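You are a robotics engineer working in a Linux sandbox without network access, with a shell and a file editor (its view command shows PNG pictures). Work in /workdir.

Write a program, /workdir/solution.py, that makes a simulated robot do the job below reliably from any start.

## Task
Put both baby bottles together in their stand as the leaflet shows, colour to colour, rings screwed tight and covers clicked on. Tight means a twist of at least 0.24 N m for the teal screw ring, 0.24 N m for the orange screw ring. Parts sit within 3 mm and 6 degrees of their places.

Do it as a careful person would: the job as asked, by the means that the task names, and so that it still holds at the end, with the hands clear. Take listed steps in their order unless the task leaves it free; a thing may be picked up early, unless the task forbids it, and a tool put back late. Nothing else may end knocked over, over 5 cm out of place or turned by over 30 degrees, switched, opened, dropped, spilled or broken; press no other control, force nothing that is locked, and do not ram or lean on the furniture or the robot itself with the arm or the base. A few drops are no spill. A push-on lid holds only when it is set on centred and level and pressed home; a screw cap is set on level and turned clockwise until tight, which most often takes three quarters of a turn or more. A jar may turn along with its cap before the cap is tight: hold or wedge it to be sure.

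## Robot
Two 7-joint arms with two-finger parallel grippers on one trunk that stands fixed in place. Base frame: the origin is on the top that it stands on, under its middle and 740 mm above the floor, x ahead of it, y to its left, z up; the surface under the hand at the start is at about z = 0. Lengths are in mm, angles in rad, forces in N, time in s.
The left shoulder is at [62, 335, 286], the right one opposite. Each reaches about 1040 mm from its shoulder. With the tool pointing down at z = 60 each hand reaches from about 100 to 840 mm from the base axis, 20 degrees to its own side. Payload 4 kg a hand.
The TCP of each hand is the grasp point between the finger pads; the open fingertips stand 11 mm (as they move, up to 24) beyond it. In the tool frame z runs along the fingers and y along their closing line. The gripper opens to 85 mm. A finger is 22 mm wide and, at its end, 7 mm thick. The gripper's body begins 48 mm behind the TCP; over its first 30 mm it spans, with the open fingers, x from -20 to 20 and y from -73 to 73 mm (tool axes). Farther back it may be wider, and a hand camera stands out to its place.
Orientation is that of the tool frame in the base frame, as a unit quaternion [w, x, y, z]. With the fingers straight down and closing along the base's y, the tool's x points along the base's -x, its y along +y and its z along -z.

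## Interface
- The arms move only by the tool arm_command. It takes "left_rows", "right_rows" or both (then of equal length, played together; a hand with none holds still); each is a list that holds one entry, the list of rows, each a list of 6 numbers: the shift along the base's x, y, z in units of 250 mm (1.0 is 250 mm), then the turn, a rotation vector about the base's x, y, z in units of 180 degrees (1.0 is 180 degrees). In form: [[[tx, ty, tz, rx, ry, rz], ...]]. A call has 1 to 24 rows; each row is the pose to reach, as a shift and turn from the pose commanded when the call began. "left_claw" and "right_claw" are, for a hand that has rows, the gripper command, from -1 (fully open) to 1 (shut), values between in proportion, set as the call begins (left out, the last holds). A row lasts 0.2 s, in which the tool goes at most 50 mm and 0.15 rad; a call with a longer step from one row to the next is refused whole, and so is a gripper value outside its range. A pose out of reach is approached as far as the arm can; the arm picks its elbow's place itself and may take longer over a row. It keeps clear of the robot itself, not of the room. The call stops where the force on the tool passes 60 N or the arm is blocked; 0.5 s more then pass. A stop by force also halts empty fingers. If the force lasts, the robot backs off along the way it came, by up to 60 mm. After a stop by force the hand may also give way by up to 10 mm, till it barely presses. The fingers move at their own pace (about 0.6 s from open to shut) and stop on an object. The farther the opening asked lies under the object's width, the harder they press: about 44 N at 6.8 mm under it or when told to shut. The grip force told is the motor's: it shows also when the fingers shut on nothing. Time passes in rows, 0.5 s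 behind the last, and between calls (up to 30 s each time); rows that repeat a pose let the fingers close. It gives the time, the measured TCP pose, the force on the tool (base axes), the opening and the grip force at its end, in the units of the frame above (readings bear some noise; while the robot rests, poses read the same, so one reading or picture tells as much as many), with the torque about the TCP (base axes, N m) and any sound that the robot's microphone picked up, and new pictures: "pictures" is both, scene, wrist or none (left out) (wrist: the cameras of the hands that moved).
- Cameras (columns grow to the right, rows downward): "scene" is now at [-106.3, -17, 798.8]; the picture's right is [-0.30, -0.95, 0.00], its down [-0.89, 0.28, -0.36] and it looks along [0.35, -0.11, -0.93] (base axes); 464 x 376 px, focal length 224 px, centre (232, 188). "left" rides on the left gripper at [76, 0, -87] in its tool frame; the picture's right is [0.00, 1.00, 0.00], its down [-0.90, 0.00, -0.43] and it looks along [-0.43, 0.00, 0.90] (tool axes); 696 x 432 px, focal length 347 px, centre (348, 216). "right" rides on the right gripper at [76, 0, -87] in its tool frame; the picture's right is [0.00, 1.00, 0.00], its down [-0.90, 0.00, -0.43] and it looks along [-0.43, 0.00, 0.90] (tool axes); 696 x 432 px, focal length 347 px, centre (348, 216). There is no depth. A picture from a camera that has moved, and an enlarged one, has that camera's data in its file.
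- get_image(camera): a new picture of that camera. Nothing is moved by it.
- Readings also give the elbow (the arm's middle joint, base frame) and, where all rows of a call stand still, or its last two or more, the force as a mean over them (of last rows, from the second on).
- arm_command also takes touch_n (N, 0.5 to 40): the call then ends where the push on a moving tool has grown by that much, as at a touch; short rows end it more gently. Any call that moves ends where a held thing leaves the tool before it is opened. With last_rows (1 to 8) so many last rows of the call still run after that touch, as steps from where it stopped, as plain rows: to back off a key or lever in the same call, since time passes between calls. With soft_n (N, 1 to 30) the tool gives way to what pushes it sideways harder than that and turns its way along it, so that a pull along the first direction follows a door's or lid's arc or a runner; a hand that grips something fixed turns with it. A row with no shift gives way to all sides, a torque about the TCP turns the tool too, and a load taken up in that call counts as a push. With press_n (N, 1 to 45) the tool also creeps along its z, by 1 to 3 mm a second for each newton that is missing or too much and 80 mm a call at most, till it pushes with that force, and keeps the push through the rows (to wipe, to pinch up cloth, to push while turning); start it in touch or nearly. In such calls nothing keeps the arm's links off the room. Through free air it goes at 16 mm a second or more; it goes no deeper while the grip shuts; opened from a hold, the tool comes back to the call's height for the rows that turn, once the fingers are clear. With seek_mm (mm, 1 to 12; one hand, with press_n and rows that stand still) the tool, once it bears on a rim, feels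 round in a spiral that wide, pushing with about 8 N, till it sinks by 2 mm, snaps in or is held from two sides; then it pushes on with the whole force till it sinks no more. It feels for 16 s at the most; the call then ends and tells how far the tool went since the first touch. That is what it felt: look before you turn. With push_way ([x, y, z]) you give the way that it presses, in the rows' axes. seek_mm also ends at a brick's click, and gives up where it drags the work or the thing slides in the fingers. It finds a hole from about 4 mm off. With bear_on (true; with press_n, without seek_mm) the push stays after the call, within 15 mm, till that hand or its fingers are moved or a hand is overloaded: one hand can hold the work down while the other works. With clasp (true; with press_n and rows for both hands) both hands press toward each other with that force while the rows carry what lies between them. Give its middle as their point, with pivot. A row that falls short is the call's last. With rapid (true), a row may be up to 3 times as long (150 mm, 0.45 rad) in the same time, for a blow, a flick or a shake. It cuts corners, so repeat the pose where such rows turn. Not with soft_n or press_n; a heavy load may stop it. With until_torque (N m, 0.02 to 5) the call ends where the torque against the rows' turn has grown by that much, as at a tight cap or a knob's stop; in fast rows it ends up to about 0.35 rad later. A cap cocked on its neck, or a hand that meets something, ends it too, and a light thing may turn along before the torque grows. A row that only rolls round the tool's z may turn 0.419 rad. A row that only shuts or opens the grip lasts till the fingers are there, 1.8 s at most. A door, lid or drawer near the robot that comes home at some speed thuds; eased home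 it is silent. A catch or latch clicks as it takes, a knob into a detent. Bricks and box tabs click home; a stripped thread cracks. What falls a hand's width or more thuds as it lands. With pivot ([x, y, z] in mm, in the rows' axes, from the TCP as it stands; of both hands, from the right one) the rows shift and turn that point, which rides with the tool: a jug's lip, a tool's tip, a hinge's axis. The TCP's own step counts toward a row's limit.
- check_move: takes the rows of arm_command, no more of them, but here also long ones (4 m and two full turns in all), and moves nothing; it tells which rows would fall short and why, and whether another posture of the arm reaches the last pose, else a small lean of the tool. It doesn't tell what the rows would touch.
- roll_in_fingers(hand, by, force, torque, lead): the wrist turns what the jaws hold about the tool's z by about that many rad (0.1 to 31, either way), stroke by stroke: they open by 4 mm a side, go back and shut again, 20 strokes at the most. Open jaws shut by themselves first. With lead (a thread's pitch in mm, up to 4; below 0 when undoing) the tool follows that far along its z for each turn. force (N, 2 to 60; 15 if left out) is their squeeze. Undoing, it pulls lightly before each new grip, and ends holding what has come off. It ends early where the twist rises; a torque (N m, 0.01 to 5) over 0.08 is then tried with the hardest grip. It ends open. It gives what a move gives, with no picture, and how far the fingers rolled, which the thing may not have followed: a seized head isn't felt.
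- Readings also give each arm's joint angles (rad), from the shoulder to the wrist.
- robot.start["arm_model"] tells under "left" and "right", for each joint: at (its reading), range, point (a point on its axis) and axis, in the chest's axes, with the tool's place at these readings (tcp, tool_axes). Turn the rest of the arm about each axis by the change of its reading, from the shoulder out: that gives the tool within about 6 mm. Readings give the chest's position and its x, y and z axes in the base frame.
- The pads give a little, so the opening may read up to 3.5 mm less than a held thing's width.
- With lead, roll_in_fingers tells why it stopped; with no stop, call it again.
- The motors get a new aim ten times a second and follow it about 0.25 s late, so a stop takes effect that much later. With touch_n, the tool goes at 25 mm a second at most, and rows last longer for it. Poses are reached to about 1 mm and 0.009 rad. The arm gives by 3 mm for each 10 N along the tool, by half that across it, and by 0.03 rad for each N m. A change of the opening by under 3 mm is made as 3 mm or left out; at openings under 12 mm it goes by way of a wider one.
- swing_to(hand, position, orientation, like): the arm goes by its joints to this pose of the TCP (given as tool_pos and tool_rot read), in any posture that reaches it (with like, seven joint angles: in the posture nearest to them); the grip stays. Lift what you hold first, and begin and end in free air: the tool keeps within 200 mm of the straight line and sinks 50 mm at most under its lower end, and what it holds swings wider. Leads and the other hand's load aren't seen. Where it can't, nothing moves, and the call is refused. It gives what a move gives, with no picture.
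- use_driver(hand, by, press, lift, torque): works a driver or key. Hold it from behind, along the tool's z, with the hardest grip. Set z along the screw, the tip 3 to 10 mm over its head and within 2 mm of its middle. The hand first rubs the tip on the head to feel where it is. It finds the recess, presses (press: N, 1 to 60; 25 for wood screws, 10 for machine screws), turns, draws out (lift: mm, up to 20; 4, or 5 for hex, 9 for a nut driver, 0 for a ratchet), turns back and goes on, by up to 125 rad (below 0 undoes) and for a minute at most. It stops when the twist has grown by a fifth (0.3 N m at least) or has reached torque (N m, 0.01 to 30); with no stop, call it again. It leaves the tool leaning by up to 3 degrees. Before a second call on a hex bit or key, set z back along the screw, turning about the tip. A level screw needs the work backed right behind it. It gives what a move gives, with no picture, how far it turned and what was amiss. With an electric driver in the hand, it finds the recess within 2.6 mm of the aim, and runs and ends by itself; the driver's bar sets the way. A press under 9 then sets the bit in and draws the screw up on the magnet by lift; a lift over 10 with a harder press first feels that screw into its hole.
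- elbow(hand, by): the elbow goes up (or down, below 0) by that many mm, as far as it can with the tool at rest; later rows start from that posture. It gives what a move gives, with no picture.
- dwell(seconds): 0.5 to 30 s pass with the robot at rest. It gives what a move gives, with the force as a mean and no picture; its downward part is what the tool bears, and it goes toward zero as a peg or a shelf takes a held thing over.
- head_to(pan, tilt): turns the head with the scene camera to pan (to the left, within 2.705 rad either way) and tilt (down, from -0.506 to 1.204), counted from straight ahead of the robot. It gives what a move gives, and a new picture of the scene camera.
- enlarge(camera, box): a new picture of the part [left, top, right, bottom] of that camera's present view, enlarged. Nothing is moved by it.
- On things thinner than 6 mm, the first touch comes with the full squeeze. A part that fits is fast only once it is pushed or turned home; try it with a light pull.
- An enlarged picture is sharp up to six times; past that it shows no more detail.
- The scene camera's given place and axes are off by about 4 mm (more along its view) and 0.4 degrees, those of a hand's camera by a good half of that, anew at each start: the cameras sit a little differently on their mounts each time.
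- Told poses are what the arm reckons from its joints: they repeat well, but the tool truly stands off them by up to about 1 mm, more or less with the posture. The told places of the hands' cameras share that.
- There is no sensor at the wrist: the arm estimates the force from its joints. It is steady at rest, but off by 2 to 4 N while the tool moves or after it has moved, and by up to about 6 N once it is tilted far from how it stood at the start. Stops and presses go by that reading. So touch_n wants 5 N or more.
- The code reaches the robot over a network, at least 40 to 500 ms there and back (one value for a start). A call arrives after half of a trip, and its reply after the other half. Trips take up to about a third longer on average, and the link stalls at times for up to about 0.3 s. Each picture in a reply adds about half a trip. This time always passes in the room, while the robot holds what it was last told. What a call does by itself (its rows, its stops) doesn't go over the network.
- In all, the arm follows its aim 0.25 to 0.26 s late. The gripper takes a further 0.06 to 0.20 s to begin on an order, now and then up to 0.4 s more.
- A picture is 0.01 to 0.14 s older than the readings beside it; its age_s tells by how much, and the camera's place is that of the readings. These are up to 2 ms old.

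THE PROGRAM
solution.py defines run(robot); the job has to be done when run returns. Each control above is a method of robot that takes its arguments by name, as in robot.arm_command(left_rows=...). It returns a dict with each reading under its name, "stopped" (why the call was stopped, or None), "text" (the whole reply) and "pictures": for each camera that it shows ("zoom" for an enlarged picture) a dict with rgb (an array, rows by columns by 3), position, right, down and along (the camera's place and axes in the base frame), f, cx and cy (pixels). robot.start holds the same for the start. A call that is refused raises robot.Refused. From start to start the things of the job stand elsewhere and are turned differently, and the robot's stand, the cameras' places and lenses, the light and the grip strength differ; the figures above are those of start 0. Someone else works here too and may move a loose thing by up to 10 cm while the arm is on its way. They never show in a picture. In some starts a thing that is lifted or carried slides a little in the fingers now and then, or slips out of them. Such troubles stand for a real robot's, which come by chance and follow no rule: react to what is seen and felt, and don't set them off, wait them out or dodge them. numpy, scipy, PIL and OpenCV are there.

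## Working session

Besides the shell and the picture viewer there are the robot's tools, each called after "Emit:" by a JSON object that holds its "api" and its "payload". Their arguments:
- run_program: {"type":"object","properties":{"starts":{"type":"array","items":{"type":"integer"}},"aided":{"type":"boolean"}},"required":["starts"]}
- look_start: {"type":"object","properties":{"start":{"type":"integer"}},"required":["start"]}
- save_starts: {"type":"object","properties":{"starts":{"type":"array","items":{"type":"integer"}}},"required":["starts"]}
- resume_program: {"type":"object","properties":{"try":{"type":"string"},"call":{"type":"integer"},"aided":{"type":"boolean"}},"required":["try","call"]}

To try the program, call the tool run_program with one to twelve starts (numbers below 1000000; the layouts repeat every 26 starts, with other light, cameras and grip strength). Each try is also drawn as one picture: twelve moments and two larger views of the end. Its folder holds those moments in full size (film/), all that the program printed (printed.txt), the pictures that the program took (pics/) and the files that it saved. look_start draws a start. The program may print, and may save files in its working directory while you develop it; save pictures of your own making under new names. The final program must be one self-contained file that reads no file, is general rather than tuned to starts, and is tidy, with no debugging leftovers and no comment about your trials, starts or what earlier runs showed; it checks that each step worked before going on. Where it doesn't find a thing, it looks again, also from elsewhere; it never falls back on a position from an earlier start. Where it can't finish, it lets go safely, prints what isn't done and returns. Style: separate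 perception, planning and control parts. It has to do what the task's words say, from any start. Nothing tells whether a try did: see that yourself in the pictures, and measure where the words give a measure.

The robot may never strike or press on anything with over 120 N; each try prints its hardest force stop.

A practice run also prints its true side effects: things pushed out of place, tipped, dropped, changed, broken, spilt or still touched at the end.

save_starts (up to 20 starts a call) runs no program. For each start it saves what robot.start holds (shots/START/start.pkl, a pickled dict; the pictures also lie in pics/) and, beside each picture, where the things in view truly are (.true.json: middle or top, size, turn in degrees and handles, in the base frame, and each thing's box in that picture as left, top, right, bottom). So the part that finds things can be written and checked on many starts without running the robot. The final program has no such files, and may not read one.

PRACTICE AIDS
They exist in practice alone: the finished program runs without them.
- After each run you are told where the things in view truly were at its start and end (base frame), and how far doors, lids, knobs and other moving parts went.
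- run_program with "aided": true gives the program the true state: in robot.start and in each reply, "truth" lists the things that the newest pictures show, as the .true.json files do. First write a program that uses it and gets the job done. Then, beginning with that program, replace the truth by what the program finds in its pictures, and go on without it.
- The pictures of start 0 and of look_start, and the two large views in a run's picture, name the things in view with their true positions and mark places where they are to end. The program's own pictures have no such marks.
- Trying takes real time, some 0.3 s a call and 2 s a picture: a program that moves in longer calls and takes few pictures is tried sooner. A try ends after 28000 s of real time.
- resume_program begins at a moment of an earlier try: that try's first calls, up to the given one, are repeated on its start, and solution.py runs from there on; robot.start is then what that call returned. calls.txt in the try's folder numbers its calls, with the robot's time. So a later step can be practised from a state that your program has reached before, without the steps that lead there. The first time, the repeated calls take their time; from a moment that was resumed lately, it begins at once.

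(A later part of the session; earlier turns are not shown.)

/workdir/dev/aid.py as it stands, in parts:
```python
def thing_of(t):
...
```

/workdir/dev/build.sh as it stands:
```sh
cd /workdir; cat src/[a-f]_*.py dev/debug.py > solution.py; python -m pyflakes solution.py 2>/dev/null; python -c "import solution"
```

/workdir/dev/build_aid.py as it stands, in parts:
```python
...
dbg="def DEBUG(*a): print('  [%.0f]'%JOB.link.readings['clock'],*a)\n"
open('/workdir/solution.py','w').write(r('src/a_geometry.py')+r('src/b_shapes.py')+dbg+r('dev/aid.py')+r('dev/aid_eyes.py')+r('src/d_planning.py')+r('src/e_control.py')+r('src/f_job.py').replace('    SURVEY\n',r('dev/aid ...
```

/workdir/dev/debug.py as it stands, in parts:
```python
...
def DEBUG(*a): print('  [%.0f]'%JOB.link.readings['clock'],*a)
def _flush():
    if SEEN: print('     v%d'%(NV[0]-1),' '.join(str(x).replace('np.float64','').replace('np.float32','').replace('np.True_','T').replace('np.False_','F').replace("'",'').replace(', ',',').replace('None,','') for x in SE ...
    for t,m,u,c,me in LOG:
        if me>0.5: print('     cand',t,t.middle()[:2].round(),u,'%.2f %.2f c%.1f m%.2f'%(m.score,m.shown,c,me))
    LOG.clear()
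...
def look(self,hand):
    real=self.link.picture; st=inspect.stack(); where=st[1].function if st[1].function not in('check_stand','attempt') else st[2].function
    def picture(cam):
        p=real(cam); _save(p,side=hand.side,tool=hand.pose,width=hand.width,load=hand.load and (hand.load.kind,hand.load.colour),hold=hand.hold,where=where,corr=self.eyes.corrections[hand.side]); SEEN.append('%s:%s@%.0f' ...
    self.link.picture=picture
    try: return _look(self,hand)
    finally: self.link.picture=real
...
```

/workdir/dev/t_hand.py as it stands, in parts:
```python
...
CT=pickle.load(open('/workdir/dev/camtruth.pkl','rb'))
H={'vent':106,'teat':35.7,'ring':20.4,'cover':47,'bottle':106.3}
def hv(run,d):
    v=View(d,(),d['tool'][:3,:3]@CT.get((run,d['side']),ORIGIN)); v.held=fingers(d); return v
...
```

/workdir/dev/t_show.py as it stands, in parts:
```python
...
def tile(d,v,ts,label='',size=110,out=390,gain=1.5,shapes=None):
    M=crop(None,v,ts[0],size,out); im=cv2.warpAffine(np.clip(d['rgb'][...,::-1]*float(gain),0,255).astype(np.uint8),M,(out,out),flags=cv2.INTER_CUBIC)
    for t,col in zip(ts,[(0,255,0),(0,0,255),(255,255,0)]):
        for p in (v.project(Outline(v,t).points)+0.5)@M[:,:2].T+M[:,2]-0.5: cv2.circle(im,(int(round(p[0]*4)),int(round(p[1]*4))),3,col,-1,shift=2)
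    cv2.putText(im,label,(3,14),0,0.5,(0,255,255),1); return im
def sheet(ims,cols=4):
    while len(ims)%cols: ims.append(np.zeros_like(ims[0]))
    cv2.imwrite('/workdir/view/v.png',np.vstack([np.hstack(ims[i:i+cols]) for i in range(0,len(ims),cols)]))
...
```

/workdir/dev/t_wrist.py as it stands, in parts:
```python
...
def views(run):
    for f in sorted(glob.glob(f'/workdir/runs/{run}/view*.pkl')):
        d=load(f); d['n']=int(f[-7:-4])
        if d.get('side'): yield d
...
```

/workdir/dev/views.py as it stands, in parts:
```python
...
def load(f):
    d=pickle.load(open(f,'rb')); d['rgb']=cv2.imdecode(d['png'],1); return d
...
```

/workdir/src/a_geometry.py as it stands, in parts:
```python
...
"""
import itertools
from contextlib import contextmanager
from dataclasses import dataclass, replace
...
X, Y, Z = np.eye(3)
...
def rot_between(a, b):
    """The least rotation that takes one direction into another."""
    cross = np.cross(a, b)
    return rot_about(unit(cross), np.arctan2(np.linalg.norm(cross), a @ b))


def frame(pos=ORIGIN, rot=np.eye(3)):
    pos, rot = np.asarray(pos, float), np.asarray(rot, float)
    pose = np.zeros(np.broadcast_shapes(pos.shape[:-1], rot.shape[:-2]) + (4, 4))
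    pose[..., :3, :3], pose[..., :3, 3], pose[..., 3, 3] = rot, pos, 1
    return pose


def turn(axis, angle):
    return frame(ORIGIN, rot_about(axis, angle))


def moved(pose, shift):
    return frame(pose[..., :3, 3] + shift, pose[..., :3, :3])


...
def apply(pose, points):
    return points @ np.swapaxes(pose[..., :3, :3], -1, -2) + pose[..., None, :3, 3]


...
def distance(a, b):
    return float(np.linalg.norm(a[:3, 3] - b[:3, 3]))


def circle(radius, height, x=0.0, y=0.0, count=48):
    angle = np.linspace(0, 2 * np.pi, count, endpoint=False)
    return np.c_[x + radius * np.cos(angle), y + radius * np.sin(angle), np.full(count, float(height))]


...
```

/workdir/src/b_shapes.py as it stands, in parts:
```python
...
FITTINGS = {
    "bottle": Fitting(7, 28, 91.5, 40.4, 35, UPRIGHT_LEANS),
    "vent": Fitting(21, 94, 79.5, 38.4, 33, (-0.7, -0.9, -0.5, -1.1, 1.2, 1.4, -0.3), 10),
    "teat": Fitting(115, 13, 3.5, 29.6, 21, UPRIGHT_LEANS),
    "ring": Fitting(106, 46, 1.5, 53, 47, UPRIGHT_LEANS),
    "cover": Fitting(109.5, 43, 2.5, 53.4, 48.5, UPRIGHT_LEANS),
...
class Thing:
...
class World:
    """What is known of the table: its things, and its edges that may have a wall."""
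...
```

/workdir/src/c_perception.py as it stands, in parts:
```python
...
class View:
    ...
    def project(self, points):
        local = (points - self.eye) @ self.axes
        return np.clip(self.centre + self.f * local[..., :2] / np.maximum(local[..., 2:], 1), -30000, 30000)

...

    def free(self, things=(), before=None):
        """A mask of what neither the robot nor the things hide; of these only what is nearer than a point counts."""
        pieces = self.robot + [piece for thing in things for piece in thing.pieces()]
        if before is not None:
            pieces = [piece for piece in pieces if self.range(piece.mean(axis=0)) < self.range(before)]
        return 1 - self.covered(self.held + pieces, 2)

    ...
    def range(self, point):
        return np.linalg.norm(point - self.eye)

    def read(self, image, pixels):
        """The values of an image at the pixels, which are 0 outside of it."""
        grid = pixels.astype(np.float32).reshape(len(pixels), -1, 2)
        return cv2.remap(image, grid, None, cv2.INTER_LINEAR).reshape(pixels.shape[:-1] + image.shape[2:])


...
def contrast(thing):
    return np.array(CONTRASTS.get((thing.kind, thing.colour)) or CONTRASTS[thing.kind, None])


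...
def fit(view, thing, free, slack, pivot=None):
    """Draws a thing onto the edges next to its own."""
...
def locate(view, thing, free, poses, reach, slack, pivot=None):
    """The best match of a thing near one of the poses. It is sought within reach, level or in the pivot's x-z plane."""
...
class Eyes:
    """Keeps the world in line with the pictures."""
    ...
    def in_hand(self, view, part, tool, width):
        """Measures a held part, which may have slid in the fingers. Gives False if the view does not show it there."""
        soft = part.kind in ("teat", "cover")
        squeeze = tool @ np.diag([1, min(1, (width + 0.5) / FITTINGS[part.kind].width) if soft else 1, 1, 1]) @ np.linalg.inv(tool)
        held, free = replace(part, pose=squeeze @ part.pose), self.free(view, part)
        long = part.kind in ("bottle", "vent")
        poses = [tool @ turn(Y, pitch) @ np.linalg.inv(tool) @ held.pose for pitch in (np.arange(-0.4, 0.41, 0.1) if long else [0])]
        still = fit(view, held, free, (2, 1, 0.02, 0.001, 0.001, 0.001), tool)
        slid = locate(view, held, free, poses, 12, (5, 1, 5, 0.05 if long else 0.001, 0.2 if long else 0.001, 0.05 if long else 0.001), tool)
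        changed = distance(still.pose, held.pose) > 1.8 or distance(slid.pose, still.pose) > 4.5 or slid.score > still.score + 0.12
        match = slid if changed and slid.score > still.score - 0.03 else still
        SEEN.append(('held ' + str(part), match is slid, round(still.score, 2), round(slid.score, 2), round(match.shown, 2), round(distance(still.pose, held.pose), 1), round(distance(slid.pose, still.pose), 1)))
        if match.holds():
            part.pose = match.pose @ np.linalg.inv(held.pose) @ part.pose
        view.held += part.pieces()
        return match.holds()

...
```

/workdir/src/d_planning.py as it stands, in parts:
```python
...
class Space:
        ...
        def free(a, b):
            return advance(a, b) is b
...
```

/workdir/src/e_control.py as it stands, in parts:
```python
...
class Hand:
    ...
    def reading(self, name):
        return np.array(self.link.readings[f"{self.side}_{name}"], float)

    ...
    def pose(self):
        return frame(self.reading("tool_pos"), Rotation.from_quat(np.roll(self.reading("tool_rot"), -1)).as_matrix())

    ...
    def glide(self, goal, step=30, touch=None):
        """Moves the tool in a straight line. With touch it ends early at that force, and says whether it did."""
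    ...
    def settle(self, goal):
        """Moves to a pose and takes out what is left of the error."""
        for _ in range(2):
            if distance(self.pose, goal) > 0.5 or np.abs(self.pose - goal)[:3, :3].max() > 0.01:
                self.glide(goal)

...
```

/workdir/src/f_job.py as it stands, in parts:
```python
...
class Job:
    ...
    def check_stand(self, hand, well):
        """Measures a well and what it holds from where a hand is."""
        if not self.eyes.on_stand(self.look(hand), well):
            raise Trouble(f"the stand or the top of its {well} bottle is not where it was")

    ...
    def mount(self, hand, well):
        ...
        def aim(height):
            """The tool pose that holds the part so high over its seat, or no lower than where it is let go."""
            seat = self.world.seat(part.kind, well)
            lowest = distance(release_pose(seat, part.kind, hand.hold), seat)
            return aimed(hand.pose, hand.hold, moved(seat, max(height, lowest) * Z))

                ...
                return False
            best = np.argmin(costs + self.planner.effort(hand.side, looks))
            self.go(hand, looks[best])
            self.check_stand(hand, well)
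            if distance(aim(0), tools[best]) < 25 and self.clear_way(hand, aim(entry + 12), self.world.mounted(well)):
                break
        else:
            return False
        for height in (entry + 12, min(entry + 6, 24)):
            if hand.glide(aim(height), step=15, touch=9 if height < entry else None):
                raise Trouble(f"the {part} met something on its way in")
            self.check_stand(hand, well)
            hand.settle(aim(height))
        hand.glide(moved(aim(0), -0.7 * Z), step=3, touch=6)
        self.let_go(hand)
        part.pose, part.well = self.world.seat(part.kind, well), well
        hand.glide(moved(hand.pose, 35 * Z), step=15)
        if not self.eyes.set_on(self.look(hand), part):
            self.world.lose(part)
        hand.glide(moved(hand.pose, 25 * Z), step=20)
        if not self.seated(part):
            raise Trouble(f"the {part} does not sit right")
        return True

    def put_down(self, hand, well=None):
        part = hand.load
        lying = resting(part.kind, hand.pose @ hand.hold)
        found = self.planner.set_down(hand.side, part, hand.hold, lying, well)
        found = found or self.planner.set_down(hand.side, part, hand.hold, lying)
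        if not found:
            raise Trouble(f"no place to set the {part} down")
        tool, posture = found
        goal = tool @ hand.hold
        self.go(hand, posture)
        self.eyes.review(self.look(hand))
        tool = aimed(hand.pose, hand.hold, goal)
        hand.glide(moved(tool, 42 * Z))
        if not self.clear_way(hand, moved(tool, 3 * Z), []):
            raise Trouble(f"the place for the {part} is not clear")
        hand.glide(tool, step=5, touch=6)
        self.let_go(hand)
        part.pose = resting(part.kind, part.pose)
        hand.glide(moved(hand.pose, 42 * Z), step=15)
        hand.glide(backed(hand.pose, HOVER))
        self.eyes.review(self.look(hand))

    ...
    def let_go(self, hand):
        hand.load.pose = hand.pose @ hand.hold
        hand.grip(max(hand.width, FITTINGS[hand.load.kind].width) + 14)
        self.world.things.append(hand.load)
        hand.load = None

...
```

```bash
cd /workdir; cat > dev/t_stars.py <<'E'
from t_hand import *
WALL=np.concatenate([circle(26.7,h,count=60) for h in range(14,76,2)])
def pattern(view,b,poses,free):
    pixels=view.project(apply(poses,WALL))
    ch=contrast(Thing('ring',None,b.colour))*(0,1,1)
    img=view.colour@(ch/(ch@ch)).astype(np.float32)
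    img=np.clip(img-cv2.GaussianBlur(img,(0,0),12),0,0.4)
    return view.read(img*free,pixels.reshape(-1,len(WALL),2))
def swing(view,b,tool,ref,free):
    piv=frame(apply(b.pose,106.3*Z[None])[0],tool[:3,:3]); a=np.arange(-0.4,0.41,0.01)
    poses=piv@turn(Y,a)@np.linalg.inv(piv)@b.pose
    P=pattern(view,b,poses,free); c=np.corrcoef(ref,P)[0,1:]; i=np.nanargmax(c)
    return poses[i],c[i]
rng=np.random.default_rng(0)
for run in RUNS+('026_start3',):
    last=None;ref=None
    for d in views(run):
        v=hv(run if run!='026_start3' else '024_start3',d)
        if not d['load']: last=(d,v); ref=None; continue
        if d['load'][0]!='bottle': continue
        col=d['load'][1]; tool=d['tool']
        if ref is None:
            hold=d['hold']; tb=[thing_of(t) for t in last[0]['truth'] if col+' star' in t['name']][0]
            ref0=pattern(last[1],tb,tb.pose,last[1].free())[0]
            b=Thing('bottle',tool@hold,col); b.pose=frame(b.pose[:3,3],rot_between(Z,b.pose[:3,2])@tb.pose[:3,:3]); hold=np.linalg.inv(tool)@b.pose
            ref=pattern(v,b,b.pose,v.free())[0]
        out=[]
        for r in (ref,ref0):
          for trial in range(3):
            true=tool@hold
            p=tool@frame(rng.uniform(-7,7,3)*(1,0,1))@turn(Y,rng.uniform(-.25,.25))@hold
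            b=Thing('bottle',p,col); free=v.free()
            for _ in range(2):
                m=locate(v,b,free,[b.pose],12,(5,1,5,.001,.001,.001),tool); b.pose=m.pose
                b.pose,c=swing(v,b,tool,r,free)
            e=(b.pose-true)[:3,3]@tool[:3,:3]
            out.append('%.1f,%.1f c%.2f'%(e[0],e[2],c))
        print(run,d['n'],col,' | '.join(out),'%.2f'%m.score)
E
cd dev; OMP_NUM_THREADS=1 python t_stars.py
```

```text
024_start3 15 teal -1.0,0.9 c0.89 | -1.4,0.7 c0.89 | -1.9,2.4 c0.95 | -3.2,0.9 c0.70 | -3.9,2.3 c0.73 | -2.7,8.9 c0.59 0.60
024_start3 16 teal -1.2,-1.6 c0.76 | -1.3,0.7 c0.78 | -2.0,0.2 c0.75 | -3.5,1.4 c0.66 | -3.2,0.9 c0.65 | -3.0,2.4 c0.68 0.73
024_start3 17 teal -1.2,-0.5 c0.72 | -1.1,-1.4 c0.68 | -2.1,3.1 c0.83 | -3.5,2.6 c0.68 | -0.7,-5.2 c0.51 | -3.9,3.8 c0.69 0.70
024_start3 18 teal -1.4,0.8 c0.75 | -1.8,1.0 c0.76 | -0.8,-0.2 c0.72 | -1.6,-3.3 c0.52 | -7.9,11.6 c0.59 | -8.7,11.8 c0.59 0.62
024_start3 22 orange -0.1,-2.0 c0.81 | 1.0,10.1 c0.46 | 0.6,8.3 c0.56 | -1.2,4.5 c0.72 | -0.7,2.4 c0.74 | -0.9,-0.4 c0.73 0.65
024_start3 23 orange -1.4,1.8 c0.78 | -0.5,-0.7 c0.78 | -0.9,2.0 c0.78 | -1.1,0.6 c0.75 | -0.2,0.7 c0.75 | 0.1,-1.5 c0.69 0.64
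024_start3 24 orange -2.0,6.5 c0.70 | -1.2,1.0 c0.80 | -1.1,5.0 c0.73 | -1.3,5.1 c0.77 | -2.9,-1.5 c0.62 | -2.2,-1.7 c0.61 0.59
024_start3 25 orange -1.1,2.8 c0.77 | -2.9,6.2 c0.69 | -1.3,2.5 c0.78 | -1.2,4.0 c0.77 | -1.0,5.2 c0.74 | -1.4,2.5 c0.78 0.65
020_start1 15 teal -0.5,1.8 c0.91 | 1.3,9.3 c0.54 | -1.0,3.3 c0.89 | -2.5,3.7 c0.75 | -2.7,1.8 c0.75 | -2.3,1.9 c0.76 0.87
020_start1 16 teal -0.4,-0.6 c0.87 | -1.3,2.5 c0.85 | -0.7,2.7 c0.85 | -1.9,0.9 c0.70 | -2.2,2.5 c0.69 | -5.8,10.0 c0.58 0.60
020_start1 17 teal -0.7,1.0 c0.81 | -0.3,2.9 c0.72 | -0.3,-0.6 c0.81 | -2.7,0.9 c0.73 | -3.3,4.0 c0.68 | -2.7,-0.3 c0.72 0.67
020_start1 18 teal -0.5,-3.0 c0.80 | -1.4,2.6 c0.79 | -0.1,-2.7 c0.77 | -2.4,2.7 c0.73 | -2.2,1.0 c0.75 | -4.0,-4.1 c0.64 0.67
020_start1 22 orange -0.5,0.5 c0.90 | 0.4,0.0 c0.89 | 0.3,-0.2 c0.89 | -6.6,-3.9 c0.43 | -6.5,-3.9 c0.43 | -6.4,-3.8 c0.43 1.00
020_start1 23 orange 11.8,5.3 c0.42 | 11.7,5.0 c0.42 | 11.8,5.3 c0.42 | 37.0,17.5 c0.71 | 36.0,15.0 c0.65 | 37.2,12.2 c0.67 0.68
020_start1 24 orange -21.2,-23.3 c0.27 | -21.1,-22.8 c0.27 | -21.7,-23.1 c0.26 | 19.1,7.4 c0.50 | 19.2,7.3 c0.50 | 18.7,6.9 c0.50 0.69
020_start1 25 orange -22.1,-23.2 c0.21 | -19.5,-20.2 c0.21 | -21.7,-22.1 c0.22 | 21.9,8.9 c0.50 | 22.4,8.5 c0.50 | 22.1,8.5 c0.50 0.67
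020_start10 15 teal -0.3,1.8 c0.98 | 4.8,14.1 c0.33 | -1.1,14.3 c0.70 | -0.7,1.8 c0.83 | -0.9,3.2 c0.84 | 10.0,12.3 c0.32 0.65
020_start10 16 teal -0.3,0.9 c0.92 | -0.7,3.1 c0.92 | -0.3,0.9 c0.92 | -0.7,-1.8 c0.81 | -0.2,1.0 c0.82 | -1.0,1.9 c0.84 0.77
020_start10 17 teal -0.7,1.5 c0.92 | 6.3,13.2 c0.31 | -0.5,-0.7 c0.90 | -0.7,1.2 c0.82 | -3.4,-6.4 c0.54 | 3.5,8.5 c0.51 0.58
020_start10 18 teal -3.8,-6.0 c0.51 | -0.9,2.3 c0.89 | -0.9,3.7 c0.87 | 0.1,3.6 c0.79 | -3.7,-4.8 c0.57 | -1.2,14.5 c0.66 0.63
020_start10 22 orange -0.3,0.4 c1.00 | -0.0,0.8 c0.99 | -0.0,0.8 c0.99 | 0.0,0.4 c0.58 | -1.2,8.9 c0.42 | 0.6,1.5 c0.57 0.75
020_start10 23 orange -2.5,2.2 c0.70 | -1.1,0.4 c0.73 | -2.3,2.2 c0.71 | -0.6,0.4 c0.35 | -0.0,0.3 c0.35 | -0.5,0.4 c0.35 0.68
020_start10 24 orange -0.6,2.3 c0.74 | -0.5,0.7 c0.76 | -1.3,1.9 c0.75 | 1.4,1.0 c0.43 | 0.6,1.7 c0.42 | 1.1,0.6 c0.43 0.65
020_start10 25 orange -1.3,0.3 c0.77 | -1.3,0.7 c0.77 | -0.7,1.7 c0.77 | -0.1,0.6 c0.40 | 0.3,0.6 c0.41 | 0.9,0.6 c0.41 0.66
023_start3 15 teal -0.6,2.8 c0.96 | -0.9,2.5 c0.98 | -3.3,16.7 c0.59 | -1.6,1.5 c0.75 | -1.7,2.5 c0.77 | -1.0,1.4 c0.75 0.78
023_start3 16 teal -1.9,3.3 c0.75 | -2.4,3.5 c0.74 | -1.5,1.6 c0.76 | -2.7,1.6 c0.58 | -2.4,3.8 c0.60 | -2.8,3.6 c0.60 0.76
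023_start3 17 teal -1.3,1.0 c0.71 | -1.6,-2.6 c0.60 | -2.2,3.3 c0.70 | -2.9,3.2 c0.60 | -2.4,2.2 c0.60 | -2.4,0.6 c0.57 0.69
023_start3 18 teal -1.1,5.5 c0.68 | -1.8,4.7 c0.71 | -1.1,-6.3 c0.55 | -3.1,5.5 c0.62 | -1.4,0.7 c0.58 | -0.5,-6.8 c0.41 0.70
023_start8 15 teal 4.9,0.8 c0.51 | 28.3,14.5 c0.27 | 5.1,-0.5 c0.52 | 39.7,10.5 c0.07 | 5.6,1.0 c0.36 | 5.8,-0.5 c0.37 0.70
023_start8 16 teal 5.2,7.7 c0.33 | 5.0,-0.8 c0.41 | 4.9,-0.5 c0.41 | 5.6,-0.9 c0.32 | 5.6,1.2 c0.32 | 4.8,1.3 c0.33 0.81
023_start8 17 teal 5.8,-1.5 c0.35 | 5.9,0.6 c0.35 | 5.9,-1.3 c0.35 | 6.2,1.1 c0.30 | 4.1,-5.0 c0.30 | 6.0,-0.5 c0.29 0.69
023_start8 18 teal 5.4,0.1 c0.39 | 4.5,-0.2 c0.43 | 5.4,1.1 c0.41 | 6.3,0.7 c0.30 | 6.3,-2.9 c0.28 | 6.0,0.6 c0.31 0.74
023_start8 22 orange 3.0,-2.1 c0.64 | 2.7,-0.5 c0.62 | 2.3,-0.5 c0.62 | 1.9,-1.7 c0.60 | 1.5,-2.0 c0.60 | 2.2,-1.9 c0.60 0.79
023_start8 23 orange 4.5,-2.1 c0.51 | 3.9,0.8 c0.51 | 3.8,-1.5 c0.51 | 1.9,-2.3 c0.48 | 1.8,-2.0 c0.48 | 2.1,-1.9 c0.48 0.71
023_start8 24 orange 3.6,-0.5 c0.57 | 3.4,0.0 c0.57 | 4.2,-2.6 c0.55 | 2.4,-1.2 c0.62 | 2.2,-0.9 c0.61 | 2.8,0.9 c0.60 0.75
023_start8 25 orange 4.1,-8.8 c0.59 | 2.9,1.7 c0.56 | 2.9,-3.5 c0.49 | 2.7,-2.5 c0.64 | 3.2,-2.2 c0.63 | 3.1,-2.3 c0.64 0.62
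024_start8 15 teal -0.4,16.1 c0.89 | 0.8,12.7 c0.90 | -4.6,-4.2 c0.83 | 4.6,11.7 c0.42 | 9.3,3.8 c0.42 | 7.5,9.1 c0.39 0.35
024_start20 15 teal -3.7,5.1 c0.84 | -0.4,13.0 c0.45 | -0.6,16.2 c0.30 | -5.4,3.6 c0.74 | -5.2,6.7 c0.75 | -4.1,-1.1 c0.65 0.62
024_start20 16 teal -2.9,4.4 c0.76 | -2.2,0.4 c0.67 | -2.8,4.4 c0.76 | -5.2,7.2 c0.71 | -5.3,7.9 c0.69 | -5.7,1.0 c0.61 0.70
024_start20 17 teal -3.7,4.8 c0.74 | -3.7,4.8 c0.75 | -2.9,3.4 c0.75 | -5.1,6.8 c0.71 | -5.4,4.5 c0.73 | -4.9,4.5 c0.73 0.73
024_start20 18 teal -3.6,6.3 c0.74 | -4.0,5.2 c0.74 | -2.7,2.1 c0.71 | -5.0,3.4 c0.69 | -5.2,3.9 c0.70 | -6.6,1.3 c0.63 0.66
024_start20 24 orange -2.7,5.2 c0.80 | -2.7,2.8 c0.83 | -3.1,-1.8 c0.61 | -6.0,4.1 c0.68 | -6.3,4.1 c0.67 | -5.4,3.6 c0.69 0.79
024_start20 25 orange -90.9,-49.0 c0.18 | -1.5,-21.1 c0.22 | -8.3,5.6 c0.16 | -3.8,-6.9 c0.13 | -68.0,-57.7 c0.20 | -49.8,-18.6 c0.13 0.15
026_start3 10 teal -0.7,4.5 c0.90 | -1.3,2.3 c0.96 | -1.5,1.9 c0.96 | -0.6,2.2 c0.74 | -0.6,2.1 c0.74 | -20.8,20.5 c0.20 0.57
026_start3 11 teal -1.3,5.0 c0.78 | -1.3,1.9 c0.84 | -1.4,2.4 c0.84 | -2.4,-3.3 c0.56 | -0.4,2.7 c0.78 | -2.5,-3.5 c0.56 0.64
026_start3 12 teal -1.5,4.0 c0.73 | -2.4,-2.8 c0.55 | -1.3,4.9 c0.70 | -0.8,-1.8 c0.75 | -1.4,2.4 c0.77 | -1.4,-1.8 c0.75 0.72
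026_start3 13 teal -1.8,3.0 c0.73 | -1.3,1.7 c0.76 | -1.2,-2.1 c0.72 | -0.7,5.1 c0.74 | -1.4,4.7 c0.76 | -1.2,1.7 c0.79 0.73
```

```bash
cd /workdir/dev; cat > t_tmp.py <<'E'
from t_hand import *
ims=[]
for run,n in (('020_start1',22),('020_start1',23),('020_start1',24),('023_start8',15),('023_start8',16),('024_start3',15),('024_start3',18),('020_start10',17)):
    d=load(f'/workdir/runs/{run}/view{n:03d}.pkl'); v=hv(run,d); b=Thing('bottle',d['tool']@d['hold'],d['load'][1])
    ims.append(tile(d,v,[b],f'{run} {n}',size=115,out=390))
sheet(ims)
print(CT)
E
OMP_NUM_THREADS=1 python t_tmp.py
```

```text
{('024_start3', 'left'): array([-0.62, -2.84, -1.66]), ('024_start3', 'right'): array([ 2.09, -0.77, -4.24]), ('020_start1', 'left'): array([ 0.4 , -0.4 ,  3.51]), ('020_start10', 'right'): array([ 2.71,  0.4 , -4.15]), ('023_start3', 'right'): array([ 1.91, -0.4 , -5.42]), ('023_start8', 'right'): array([-0.67, -1.41, -0.9 ])}
```

View /workdir/view/v.png

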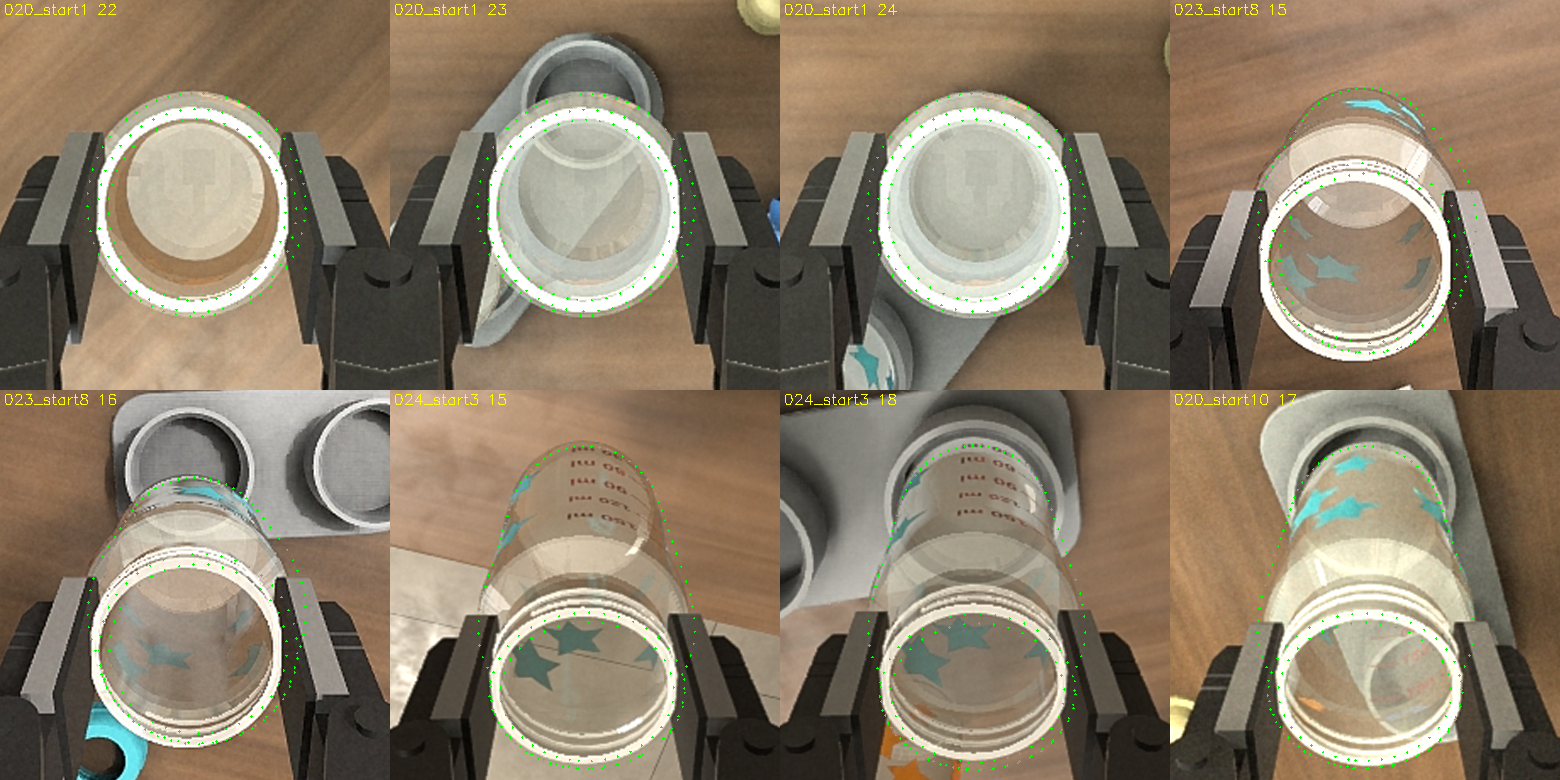

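```bash
cd /workdir; python - <<'E'
import re
p='src/c_perception.py'; s=open(p).read()
old=s[s.index('        long = part.kind in ("bottle", "vent")'):s.index("        changed = distance(still")]
new='''        long = part.kind == "vent"
        poses = [tool @ turn(Y, pitch) @ np.linalg.inv(tool) @ held.pose for pitch in (np.arange(-0.4, 0.41, 0.1) if long else [0])]
        still = fit(view, held, free, (2, 1, 0.02, 0.001, 0.001, 0.001), tool)
        slid = locate(view, held, free, poses, 12, (5, 1, 5, 0.05, 0.2, 0.05) if long else (5, 1, 5, 0.001, 0.001, 0.001), tool)
'''
s=s.replace(old,new).replace('\n\n\n\n    def free(','\n\n    def free(')
open(p,'w').write(s)
p='src/a_geometry.py'; s=open(p).read(); s=s.replace('import itertools\n',''); open(p,'w').write(s)
p='src/f_job.py'; s=open(p).read()
old=s[s.index('        for height in (entry + 12, min(entry + 6, 24)):'):s.index('        self.let_go(hand)\n        part.pose, part.well')]
new='''        if not any(self.lower(hand, well, aim) for _ in range(2)):
            return False
'''
s=s.replace(old,new)
s=s.replace('''    def put_down(self, hand, well=None):''','''    def lower(self, hand, well, aim):
        """Lowers the held part onto its seat, with a look on the way. Where it is blocked, lifts it and gives False."""
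        entry = FITTINGS[hand.load.kind].entry
        for height in (entry + 12, min(entry + 6, 24)):
            if hand.glide(aim(height), step=15 if height > entry else 5, touch=9 if height < entry else None):
                break
            self.check_stand(hand, well)
            hand.settle(aim(height))
        else:
            hand.glide(moved(aim(0), -0.7 * Z), step=3, touch=6)
        DEBUG('lower', hand.load, (hand.pose - aim(0))[:3, 3].round(1), hand.reading('ft_force'))
        if hand.pose[2, 3] < aim(0)[2, 3] + 4:
            return True
        hand.glide(moved(hand.pose, (aim(entry + 12) - hand.pose)[2, 3] * Z), step=10)
        return False

    def put_down(self, hand, well=None):''')
open(p,'w').write(s)
p='dev/debug.py'; s=open(p).read()
s=s.replace("if len(x)!=5 or x[3]>0.2","if not(isinstance(x,tuple) and len(x)==5 and not x[0].startswith('set') and x[3]<0.2)")
s=s.replace("in('check_stand','attempt')","in('check_stand','attempt')").replace("if me>0.5: print","if me>0.5 and NV[0]>1: print")
open(p,'w').write(s)
E
sh dev/build.sh; cd dev; cat > t_slide.py <<'E'
from t_hand import *
import collections
rng=np.random.default_rng(0); R=collections.defaultdict(list)
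for run in RUNS[:4]:
    for d in views(run):
        if not d['load'] or (run,d['side']) not in CT or d['where'] not in('take','mount'): continue
        kind,col=d['load']; tool=d['tool']; t=Thing(kind,tool@d['hold'],col)
        if kind=='vent' and d['width']<30: continue
        mid=apply(t.pose,H[kind]/2*Z[None])[0]; c=min((np.array(r['centre']) for r in d['truth'] if thing_of(r).kind==kind),key=lambda c:np.linalg.norm(c-mid))
        true=moved(t.pose,(c-mid)*(np.linalg.norm(c-mid)>1.5))
        for mag in (0,4,8):
            a=rng.uniform(0,6.3); v=hv(run,d); w=World(); e=Eyes(w); SEEN.clear()
            p=Thing(kind,moved(true,tool[:3,:3]@(mag*np.array([np.cos(a),0,np.sin(a)]))),col)
            ok=e.in_hand(v,p,tool,d['width']); err=(p.pose-true)[:3,3]
            R[kind,mag].append((np.hypot(*err[:2]),abs(err[2]),ok,SEEN[0][1],SEEN[0][2],SEEN[0][3]))
for k,r in sorted(R.items()):
    r=np.array(r,float); print(k,len(r),'lat',np.percentile(r[:,0],[50,90,100]),'z',np.percentile(r[:,1],[50,90,100]),'ok %.2f slid %.2f'%(r[:,2].mean(),r[:,3].mean()),'still',np.percentile(r[:,4],[0,50,100]),'slid',np.percentile(r[:,5],[0,50]))
E
OMP_NUM_THREADS=1 python t_slide.py
```

```text
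('bottle', 0) 20 lat [0.89 1.59 7.96] z [0.01 1.32 7.77] ok 1.00 slid 0.20 still [0.52 0.68 0.91] slid [0.63 0.7 ]
('bottle', 4) 20 lat [0.67 1.55 7.94] z [0.99 2.15 7.74] ok 1.00 slid 1.00 still [0.22 0.45 0.81] slid [0.62 0.7 ]
('bottle', 8) 20 lat [ 0.68  2.22 18.64] z [0.99 2.71 9.55] ok 1.00 slid 1.00 still [0.15 0.3  0.7 ] slid [0.62 0.7 ]
('cover', 0) 8 lat [1.41 5.64 7.85] z [2.13 3.83 4.31] ok 1.00 slid 0.62 still [0.56 0.64 0.87] slid [0.63 0.72]
('cover', 4) 8 lat [1.31 5.66 7.92] z [2.86 3.87 4.31] ok 1.00 slid 0.88 still [0.19 0.53 0.63] slid [0.63 0.72]
('cover', 8) 8 lat [1.31 5.93 7.92] z [2.79 4.07 4.97] ok 1.00 slid 0.88 still [0.18 0.33 0.65] slid [0.64 0.72]
('ring', 0) 28 lat [1.01 1.7  2.07] z [0.13 0.85 1.41] ok 1.00 slid 0.18 still [0.61 0.88 0.99] slid [0.66 0.89]
('ring', 4) 28 lat [1.02 1.66 2.  ] z [0.71 1.47 3.97] ok 1.00 slid 0.93 still [0.15 0.65 0.95] slid [0.66 0.89]
('ring', 8) 28 lat [1.01 1.67 2.07] z [0.63 1.14 1.7 ] ok 1.00 slid 1.00 still [0.06 0.28 0.92] slid [0.66 0.89]
('teat', 0) 28 lat [ 0.92  5.62 13.06] z [ 0.01  9.74 14.98] ok 0.93 slid 0.36 still [0.23 0.65 0.98] slid [0.29 0.71]
('teat', 4) 28 lat [ 1.38  5.61 12.81] z [ 1.74  9.72 16.83] ok 0.93 slid 0.93 still [0.14 0.55 0.97] slid [0.29 0.71]
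('teat', 8) 28 lat [ 1.39  8.07 13.1 ] z [ 1.38 14.37 19.28] ok 0.93 slid 1.00 still [0.09 0.18 0.62] slid [0.43 0.7 ]
('vent', 0) 8 lat [ 1.52  4.42 10.13] z [1.77 3.11 3.18] ok 1.00 slid 0.62 still [0.59 0.85 0.96] slid [0.63 0.91]
('vent', 4) 8 lat [1.81 2.83 2.85] z [2.22 3.06 3.08] ok 1.00 slid 0.62 still [0.51 0.74 1.  ] slid [0.63 0.91]
('vent', 8) 8 lat [ 1.77  4.52 10.48] z [2.16 3.14 3.23] ok 1.00 slid 1.00 still [0.26 0.56 0.86] slid [0.63 0.91]
```

Emit:
{"api": "run_program", "payload": {"starts": [3], "aided": true}}

```text
start 3: the program ran to its end; ended at 378 s after 250 calls; force stops 0; side effects: none; picture: runs/027_start3/film.png
truly, at the start (base frame, mm): bottle stand middle [610.0, -57.0, 17.0], turned 176.0 degrees; teal star bottle middle [482.0, -317.0, 53.0], turned 173.0 degrees; vent tube middle [337.0, -57.0, 12.0], turned 32.0 degrees; bottle teat middle [305.0, -182.0, 18.0], turned 45.0 degrees; orange star bottle middle [594.0, -171.0, 53.0], turned -109.0 degrees; vent tube middle [720.0, -227.0, 12.0], turned -31.0 degrees; bottle teat middle [821.0, -108.0, 18.0], turned -100.0 degrees; teal screw ring middle [493.0, -195.0, 10.0], turned -31.0 degrees; teal bottle cover middle [444.0, 32.0, 24.0], turned 173.0 degrees; orange screw ring middle [1001.0, -168.0, 10.0], turned 48.0 degrees; orange bottle cover middle [599.0, 51.0, 24.0], turned 17.0 degrees; bottle leaflet middle [721.0, 231.0, 133.0], turned 3.0 degrees; tube holder middle [240.0, -25.0, 33.0], turned -90.0 degrees
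truly, at the end (base frame, mm): bottle stand middle [610.0, -57.0, 17.0], turned 176.0 degrees; teal star bottle middle [657.0, -60.0, 61.0], turned -133.0 degrees; vent tube middle [507.0, -161.0, 22.0], turned 156.0 degrees; bottle teat middle [305.0, -182.0, 18.0], turned 45.0 degrees; orange star bottle middle [503.0, -12.0, 53.0], turned -135.0 degrees; vent tube middle [657.0, -60.0, 75.0], turned 64.0 degrees; bottle teat middle [821.0, -108.0, 18.0], turned -100.0 degrees; teal screw ring middle [491.0, -196.0, 10.0], turned -31.0 degrees; teal bottle cover middle [432.0, 23.0, 24.0], turned 172.0 degrees; orange screw ring middle [1001.0, -168.0, 10.0], turned 48.0 degrees; orange bottle cover middle [599.0, 51.0, 24.0], turned 17.0 degrees
61),(1.0),0.2) (orange cover,(0.99),(0.27),0.5) (vent,(0.74),(1.0),0.2)
     v50 take:r@295 (held vent,False,(0.66),(0.68),(0.88),0.8,3.7)
     v51 mount:r@300 (held vent,False,(0.79),(0.85),(0.88),0.5,3.7) (vent,teal,(0.51),(1.0),4.5) (orange bottle,orange,(0.16),(0.66),4.8) (teat,(1.0),(1.0),16.0) (holder,(0.99),(1.0),17.4) (teal cover,(0.96),(0.26),3.7) (orange cover,(0.91),(0.81),4.2)
     cand stand [618. -57.] True 0.55 0.61 c0.5 m0.53
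300 s: the stand or the top of its orange bottle is not where it was
     v52 recover:r@300 (held vent,False,(0.77),(0.85),(0.88),0.3,4.0)
300 s: no place to set the vent down
     v53 look_at:r@307 (teat,(1.0),(1.0),11.2) (teal ring,(0.66),(1.0),3.9) (teal cover,(0.36),(0.56),5.2) (orange cover,(0.79),(0.89),2.9)
     cand stand [617. -54.] True 0.60 1.00 c0.6 m0.60
     cand teal cover [652. -37.] True 1.00 1.00 c2.3 m0.69
     cand stand [617. -57.] True 0.91 0.85 c0.5 m0.91
     v54 look_at:r@312 (teat,(1.0),(1.0),0.6) (teal ring,(0.63),(1.0),0.8) (holder,(0.97),(0.41),1.8) (orange cover,(0.94),(1.0),0.7) (teal cover,(0.14),(0.65),27.3) (stand,(0.93),(0.39),1.0)
     cand teal cover [432.  23.] True 0.71 0.87 c0.5 m0.71
     cand teal cover [428.  25.] False 0.74 0.78 c0.5 m0.74
     cand teal cover [442.  16.] False 0.69 0.80 c0.5 m0.69
     v55 (teat,(1.0),(1.0),15.9) (teat,(1.0),(1.0),11.7) (teal ring,(0.78),(1.0),13.7) (holder,(1.0),(1.0),17.4) (holder,(1.0),(1.0),11.9) (orange cover,(0.72),(1.0),15.7) (stand,(0.75),(0.35),17.2) (teal cover,(0.96),(1.0),12.1)
     cand vent [ 511. -201.] True 1.00 0.58 c0.4 m0.93
     v56 look_at:r@324 (teat,(1.0),(0.39),20.0) (teat,(1.0),(1.0),12.7) (teal ring,(0.73),(1.0),14.5) (orange cover,(0.96),(0.43),16.7) (stand,(0.79),(0.33),19.2) (teal cover,(0.97),(1.0),12.9)
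     cand vent [ 492. -182.] True 1.00 0.55 c0.1 m0.90
     v57 take:l@338 (teat,(1.0),(0.25),2.5) (teal ring,(0.88),(0.66),1.4) (vent,(0.65),(1.0),4.7)
338 s: the way to the vent is not clear
     v58 take:r@356 (teat,(0.98),(0.88),3.3) (teal ring,(0.97),(0.5),2.3) (holder,(0.74),(0.31),11.0) (stand,(0.9),(0.22),3.1) (vent,(0.9),(0.64),6.5)
356 s: the way to the vent is not clear
     v59 take:r@366 (teal ring,(0.85),(0.63),0.5) (vent,(0.99),(0.64),4.4)
366 s: the way to the vent is not clear
Not done: the vent of the orange bottle, the teat of the teal bottle, the teat of the orange bottle, the ring of the teal bottle, the ring of the orange bottle, the cover of the teal bottle, the cover of the orange bottle
```

```bash
cd /workdir; grep -v "cand " runs/027_start3/printed.txt | sed -e 's/(\([0-9.-]*\))/\1/g' | cut -c1-330 | sed -n 9,75p
```

```text
     v7 look_at:r@61 (vent,1.0,0.33,10.2) (teat,1.0,1.0,11.3) (teal ring,0.91,1.0,1.1) (teal cover,0.95,1.0,3.1) (orange bottle,0.7,1.0,5.9) (ends,-0.7) (stand,0.97,1.0,4.6) (orange cover,0.84,1.0,2.5)
     v8 take:r@67 (teat,1.0,0.93,1.8) (teal ring,1.0,1.0,1.5) (teal bottle,0.81,1.0,6.6) (teal cover,0.99,0.56,1.8) (orange bottle,0.8,0.57,1.1)
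     v9 take:r@68 (teat,1.0,0.36,0.1) (teal ring,1.0,1.0,0.2) (teal bottle,0.83,1.0,0.1) (orange bottle,0.88,0.3,2.3)
     v10 take:r@78 (held teal bottle,False,0.89,0.89,0.71,0.4,0.4)
     v11 mount:r@83 (held teal bottle,False,0.64,0.66,0.71,0.2,0.9) (ends,-0.7) (stand,0.94,0.55,0.5)
     v12 lower:r@85 (held teal bottle,False,0.7,0.7,0.72,0.4,0.8) (ends,-0.75) (stand,0.89,0.5,0.1)
  [92] lower teal bottle [-0.3  0.2  0.9] [-1.6  0.   3.3]
     v13 lower:r@88 (held teal bottle,False,0.69,0.7,0.72,0.4,1.0) (ends,-0.73) (stand,0.86,0.48,0.3)
     v14 mount:r@95 (set teal bottle,0.76,1.0,[0.8,-1.1,2.0],0.02)
96 s: the bottle of the teal bottle is in place
     v15 take:r@101 (teat,1.0,0.39,1.7) (teal ring,0.98,0.88,1.3) (vent,0.94,0.63,8.4) (teal cover,0.94,1.0,1.6) (orange bottle,0.71,1.0,1.7) (stand,0.91,0.62,1.6) (orange cover,0.98,0.55,1.5)
     v16 take:r@102 (teal ring,0.99,0.78,0.1) (vent,0.93,0.65,0.1) (teal cover,0.94,0.6,0.6) (orange bottle,0.68,1.0,0.0) (stand,0.88,0.59,0.2) (orange cover,1.0,0.27,0.5)
111 s: the orange bottle slipped out of the right hand
     v17 recover:r@113 (held orange bottle,True,0.36,0.36,0.66,2.6,9.0)
113 s: the orange bottle is no longer in the right hand
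     v18 look_at:r@115 (vent,1.0,1.0,2.4) (teal ring,0.94,1.0,0.2) (holder,0.9,0.55,12.4) (vent,0.97,0.84,0.1) (teal cover,0.93,1.0,0.4) (stand,0.96,0.63,0.1) (orange cover,0.89,0.47,0.3)
     v19 take:r@120 (vent,1.0,0.43,0.5) (teal ring,0.97,0.9,0.2) (vent,0.96,0.74,0.3) (teal cover,0.92,0.77,0.4) (stand,0.9,0.6,0.2) (orange cover,0.98,0.37,0.4) (orange bottle,0.67,1.0,0.4)
     v20 take:r@121 (vent,0.99,0.72,0.8) (teal ring,0.99,0.56,0.5) (vent,0.96,0.92,0.4) (teal cover,0.99,0.31,0.6) (stand,0.87,0.59,0.4) (orange bottle,0.68,1.0,0.6)
     v21 take:r@131 (held orange bottle,False,0.67,0.66,0.71,0.3,1.0)
     v22 mount:r@133 (held orange bottle,False,0.65,0.65,0.71,0.3,1.0) (stand,0.89,0.54,0.9) (teal bottle,teal,0.68,1.0,0.6)
     v23 lower:r@135 (held orange bottle,True,0.33,0.64,0.76,3.6,9.1) (stand,0.85,0.47,0.5) (teal bottle,teal,0.73,1.0,0.1)
  [142] lower orange bottle [0.  0.2 0.2] [-1.1 -0.7  0.9]
     v24 lower:r@139 (held orange bottle,False,0.63,0.63,0.76,0.1,0.3) (stand,0.84,0.46,0.2) (teal bottle,teal,0.72,1.0,0.2)
     v25 mount:r@146 (set orange bottle,0.83,1.0,[3.1,4.2,3.5],0.03)
148 s: the bottle of the orange bottle is in place
     v26 take:r@157 (teal ring,1.0,0.21,1.9) (vent,0.98,1.0,1.9)
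     v27 take:r@159 (vent,0.96,1.0,0.2)
     v28 take:r@169 (held vent,False,0.95,0.98,0.88,1.0,1.8)
     v29 mount:r@176 (held vent,False,0.88,0.91,0.9,1.4,2.8) (teal bottle,teal,0.97,0.65,1.8)
     v30 lower:r@178 (held vent,False,0.87,0.92,0.9,0.2,2.2) (teal bottle,teal,0.98,0.64,0.1)
  [188] lower vent [ 0.2  0.3 -0.8] [-0.5  0.9  0.1]
     v31 lower:r@184 (held vent,True,0.58,0.59,0.88,0.2,5.1) (teal bottle,teal,0.77,0.73,1.7) (orange bottle,orange,0.94,0.36,3.5)
     v32 mount:r@191 (set vent,0.53,1.0,[2.4,-0.1,-0.7],0.02)
193 s: the vent of the teal bottle is in place
     v33 take:r@201 (vent,0.98,1.0,1.5) (teat,1.0,0.52,2.9) (holder,0.8,0.7,3.0) (teal cover,0.92,1.0,1.1)
     v34 take:r@202 (vent,0.96,1.0,0.2) (teat,1.0,0.26,0.2) (holder,0.78,0.6,1.0) (teal cover,0.88,0.83,0.2)
     v35 take:r@212 (held vent,False,0.97,0.99,0.91,0.7,2.1)
     v36 mount:r@218 (held vent,False,0.93,0.97,0.89,1.2,2.4) (vent,teal,0.53,1.0,1.5) (orange bottle,orange,0.81,0.66,0.7)
     v37 lower:r@220 (held vent,False,0.94,0.97,0.89,0.5,2.3) (vent,teal,0.53,1.0,0.4) (orange bottle,orange,0.87,0.64,0.3)
  [230] lower vent [ 0.2  0.  -0. ] [-0.9 -1.   0.6]
     v38 lower:r@227 (held vent,False,0.68,0.68,0.89,0.2,1.9) (stand,0.45,0.26,1.2) (vent,teal,0.51,1.0,2.0) (orange bottle,orange,0.55,0.71,3.6)
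     v39 mount:r@233 (set vent,0.59,1.0,[1.9,-9.1,-0.5],0.03)
234 s: the vent does not sit right
     v40 take:r@239 (teat,1.0,1.0,5.5) (teal ring,1.0,1.0,1.1) (holder,0.83,0.81,25.3) (orange ring,0.94,1.0,29.5) (stand,0.86,0.31,5.3) (orange cover,0.93,0.24,1.3) (set vent,0.59,1.0,[1.7,6.9,-1.2],0.01)
     v41 take:r@240 (teat,0.99,0.53,1.2) (teal ring,1.0,1.0,0.6) (holder,0.78,1.0,0.6) (orange ring,0.91,1.0,0.6) (stand,0.61,0.62,1.0) (orange cover,0.83,0.28,1.1) (set vent,0.54,1.0,[-0.6,2.2,1.4],0.02)
     v42 take:r@248 (held vent,False,0.6,0.62,0.91,1.0,0.6)
     v43 mount:r@250 (held vent,False,0.59,0.62,0.9,0.3,0.3) (vent,teal,0.53,1.0,2.1) (orange bottle,orange,0.23,0.68,14.9) (teat,1.0,1.0,1.5) (teal ring,1.0,1.0,0.7) (holder,0.91,1.0,1.4) (orange ring,0.96,1.0,2.5)
250 s: the stand or the top of its orange bottle is not where it was
     v44 recover:r@250 (held vent,False,0.59,0.62,0.9,0.7,0.3)
250 s: no place to set the vent down
     v45 look_at:r@256 (teat,1.0,1.0,3.7) (teal ring,0.98,1.0,2.3) (holder,0.88,1.0,2.1) (teal cover,0.59,1.0,15.3) (orange cover,1.0,1.0,2.0) (stand,0.88,0.37,3.4)
     v46 (teat,1.0,1.0,18.0) (teat,1.0,1.0,11.2) (teal ring,1.0,1.0,13.8) (holder,1.0,1.0,24.0) (holder,1.0,1.0,10.6) (teal cover,0.96,1.0,12.2) (orange ring,0.94,1.0,26.8) (orange cover,0.65,1.0,13.7) (stand,0.79,0.36,15.4)
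     v47 look_at:l@266 (teal ring,1.0,1.0,17.3) (holder,0.84,1.0,13.4) (teal cover,0.66,1.0,14.0) (orange cover,0.82,1.0,14.7) (stand,0.89,0.4,17.4)
     v48 take:r@284 (teal cover,0.7,1.0,1.6) (orange cover,1.0,0.33,0.3) (vent,0.77,1.0,1.0)
     v49 take:r@285 (teal cover,0.61,1.0,0.2) (orange cover,0.99,0.27,0.5) (vent,0.74,1.0,0.2)
     v50 take:r@295 (held vent,False,0.66,0.68,0.88,0.8,3.7)
     v51 mount:r@300 (held vent,False,0.79,0.85,0.88,0.5,3.7) (vent,teal,0.51,1.0,4.5) (orange bottle,orange,0.16,0.66,4.8) (teat,1.0,1.0,16.0) (holder,0.99,1.0,17.4) (teal cover,0.96,0.26,3.7) (orange cover,0.91,0.81,4.2)
300 s: the stand or the top of its orange bottle is not where it was
     v52 recover:r@300 (held vent,False,0.77,0.85,0.88,0.3,4.0)
300 s: no place to set the vent down
     v53 look_at:r@307 (teat,1.0,1.0,11.2) (teal ring,0.66,1.0,3.9) (teal cover,0.36,0.56,5.2) (orange cover,0.79,0.89,2.9)
     v54 look_at:r@312 (teat,1.0,1.0,0.6) (teal ring,0.63,1.0,0.8) (holder,0.97,0.41,1.8) (orange cover,0.94,1.0,0.7) (teal cover,0.14,0.65,27.3) (stand,0.93,0.39,1.0)
     v55 (teat,1.0,1.0,15.9) (teat,1.0,1.0,11.7) (teal ring,0.78,1.0,13.7) (holder,1.0,1.0,17.4) (holder,1.0,1.0,11.9) (orange cover,0.72,1.0,15.7) (stand,0.75,0.35,17.2) (teal cover,0.96,1.0,12.1)
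     v56 look_at:r@324 (teat,1.0,0.39,20.0) (teat,1.0,1.0,12.7) (teal ring,0.73,1.0,14.5) (orange cover,0.96,0.43,16.7) (stand,0.79,0.33,19.2) (teal cover,0.97,1.0,12.9)
     v57 take:l@338 (teat,1.0,0.25,2.5) (teal ring,0.88,0.66,1.4) (vent,0.65,1.0,4.7)
338 s: the way to the vent is not clear
     v58 take:r@356 (teat,0.98,0.88,3.3) (teal ring,0.97,0.5,2.3) (holder,0.74,0.31,11.0) (stand,0.9,0.22,3.1) (vent,0.9,0.64,6.5)
```

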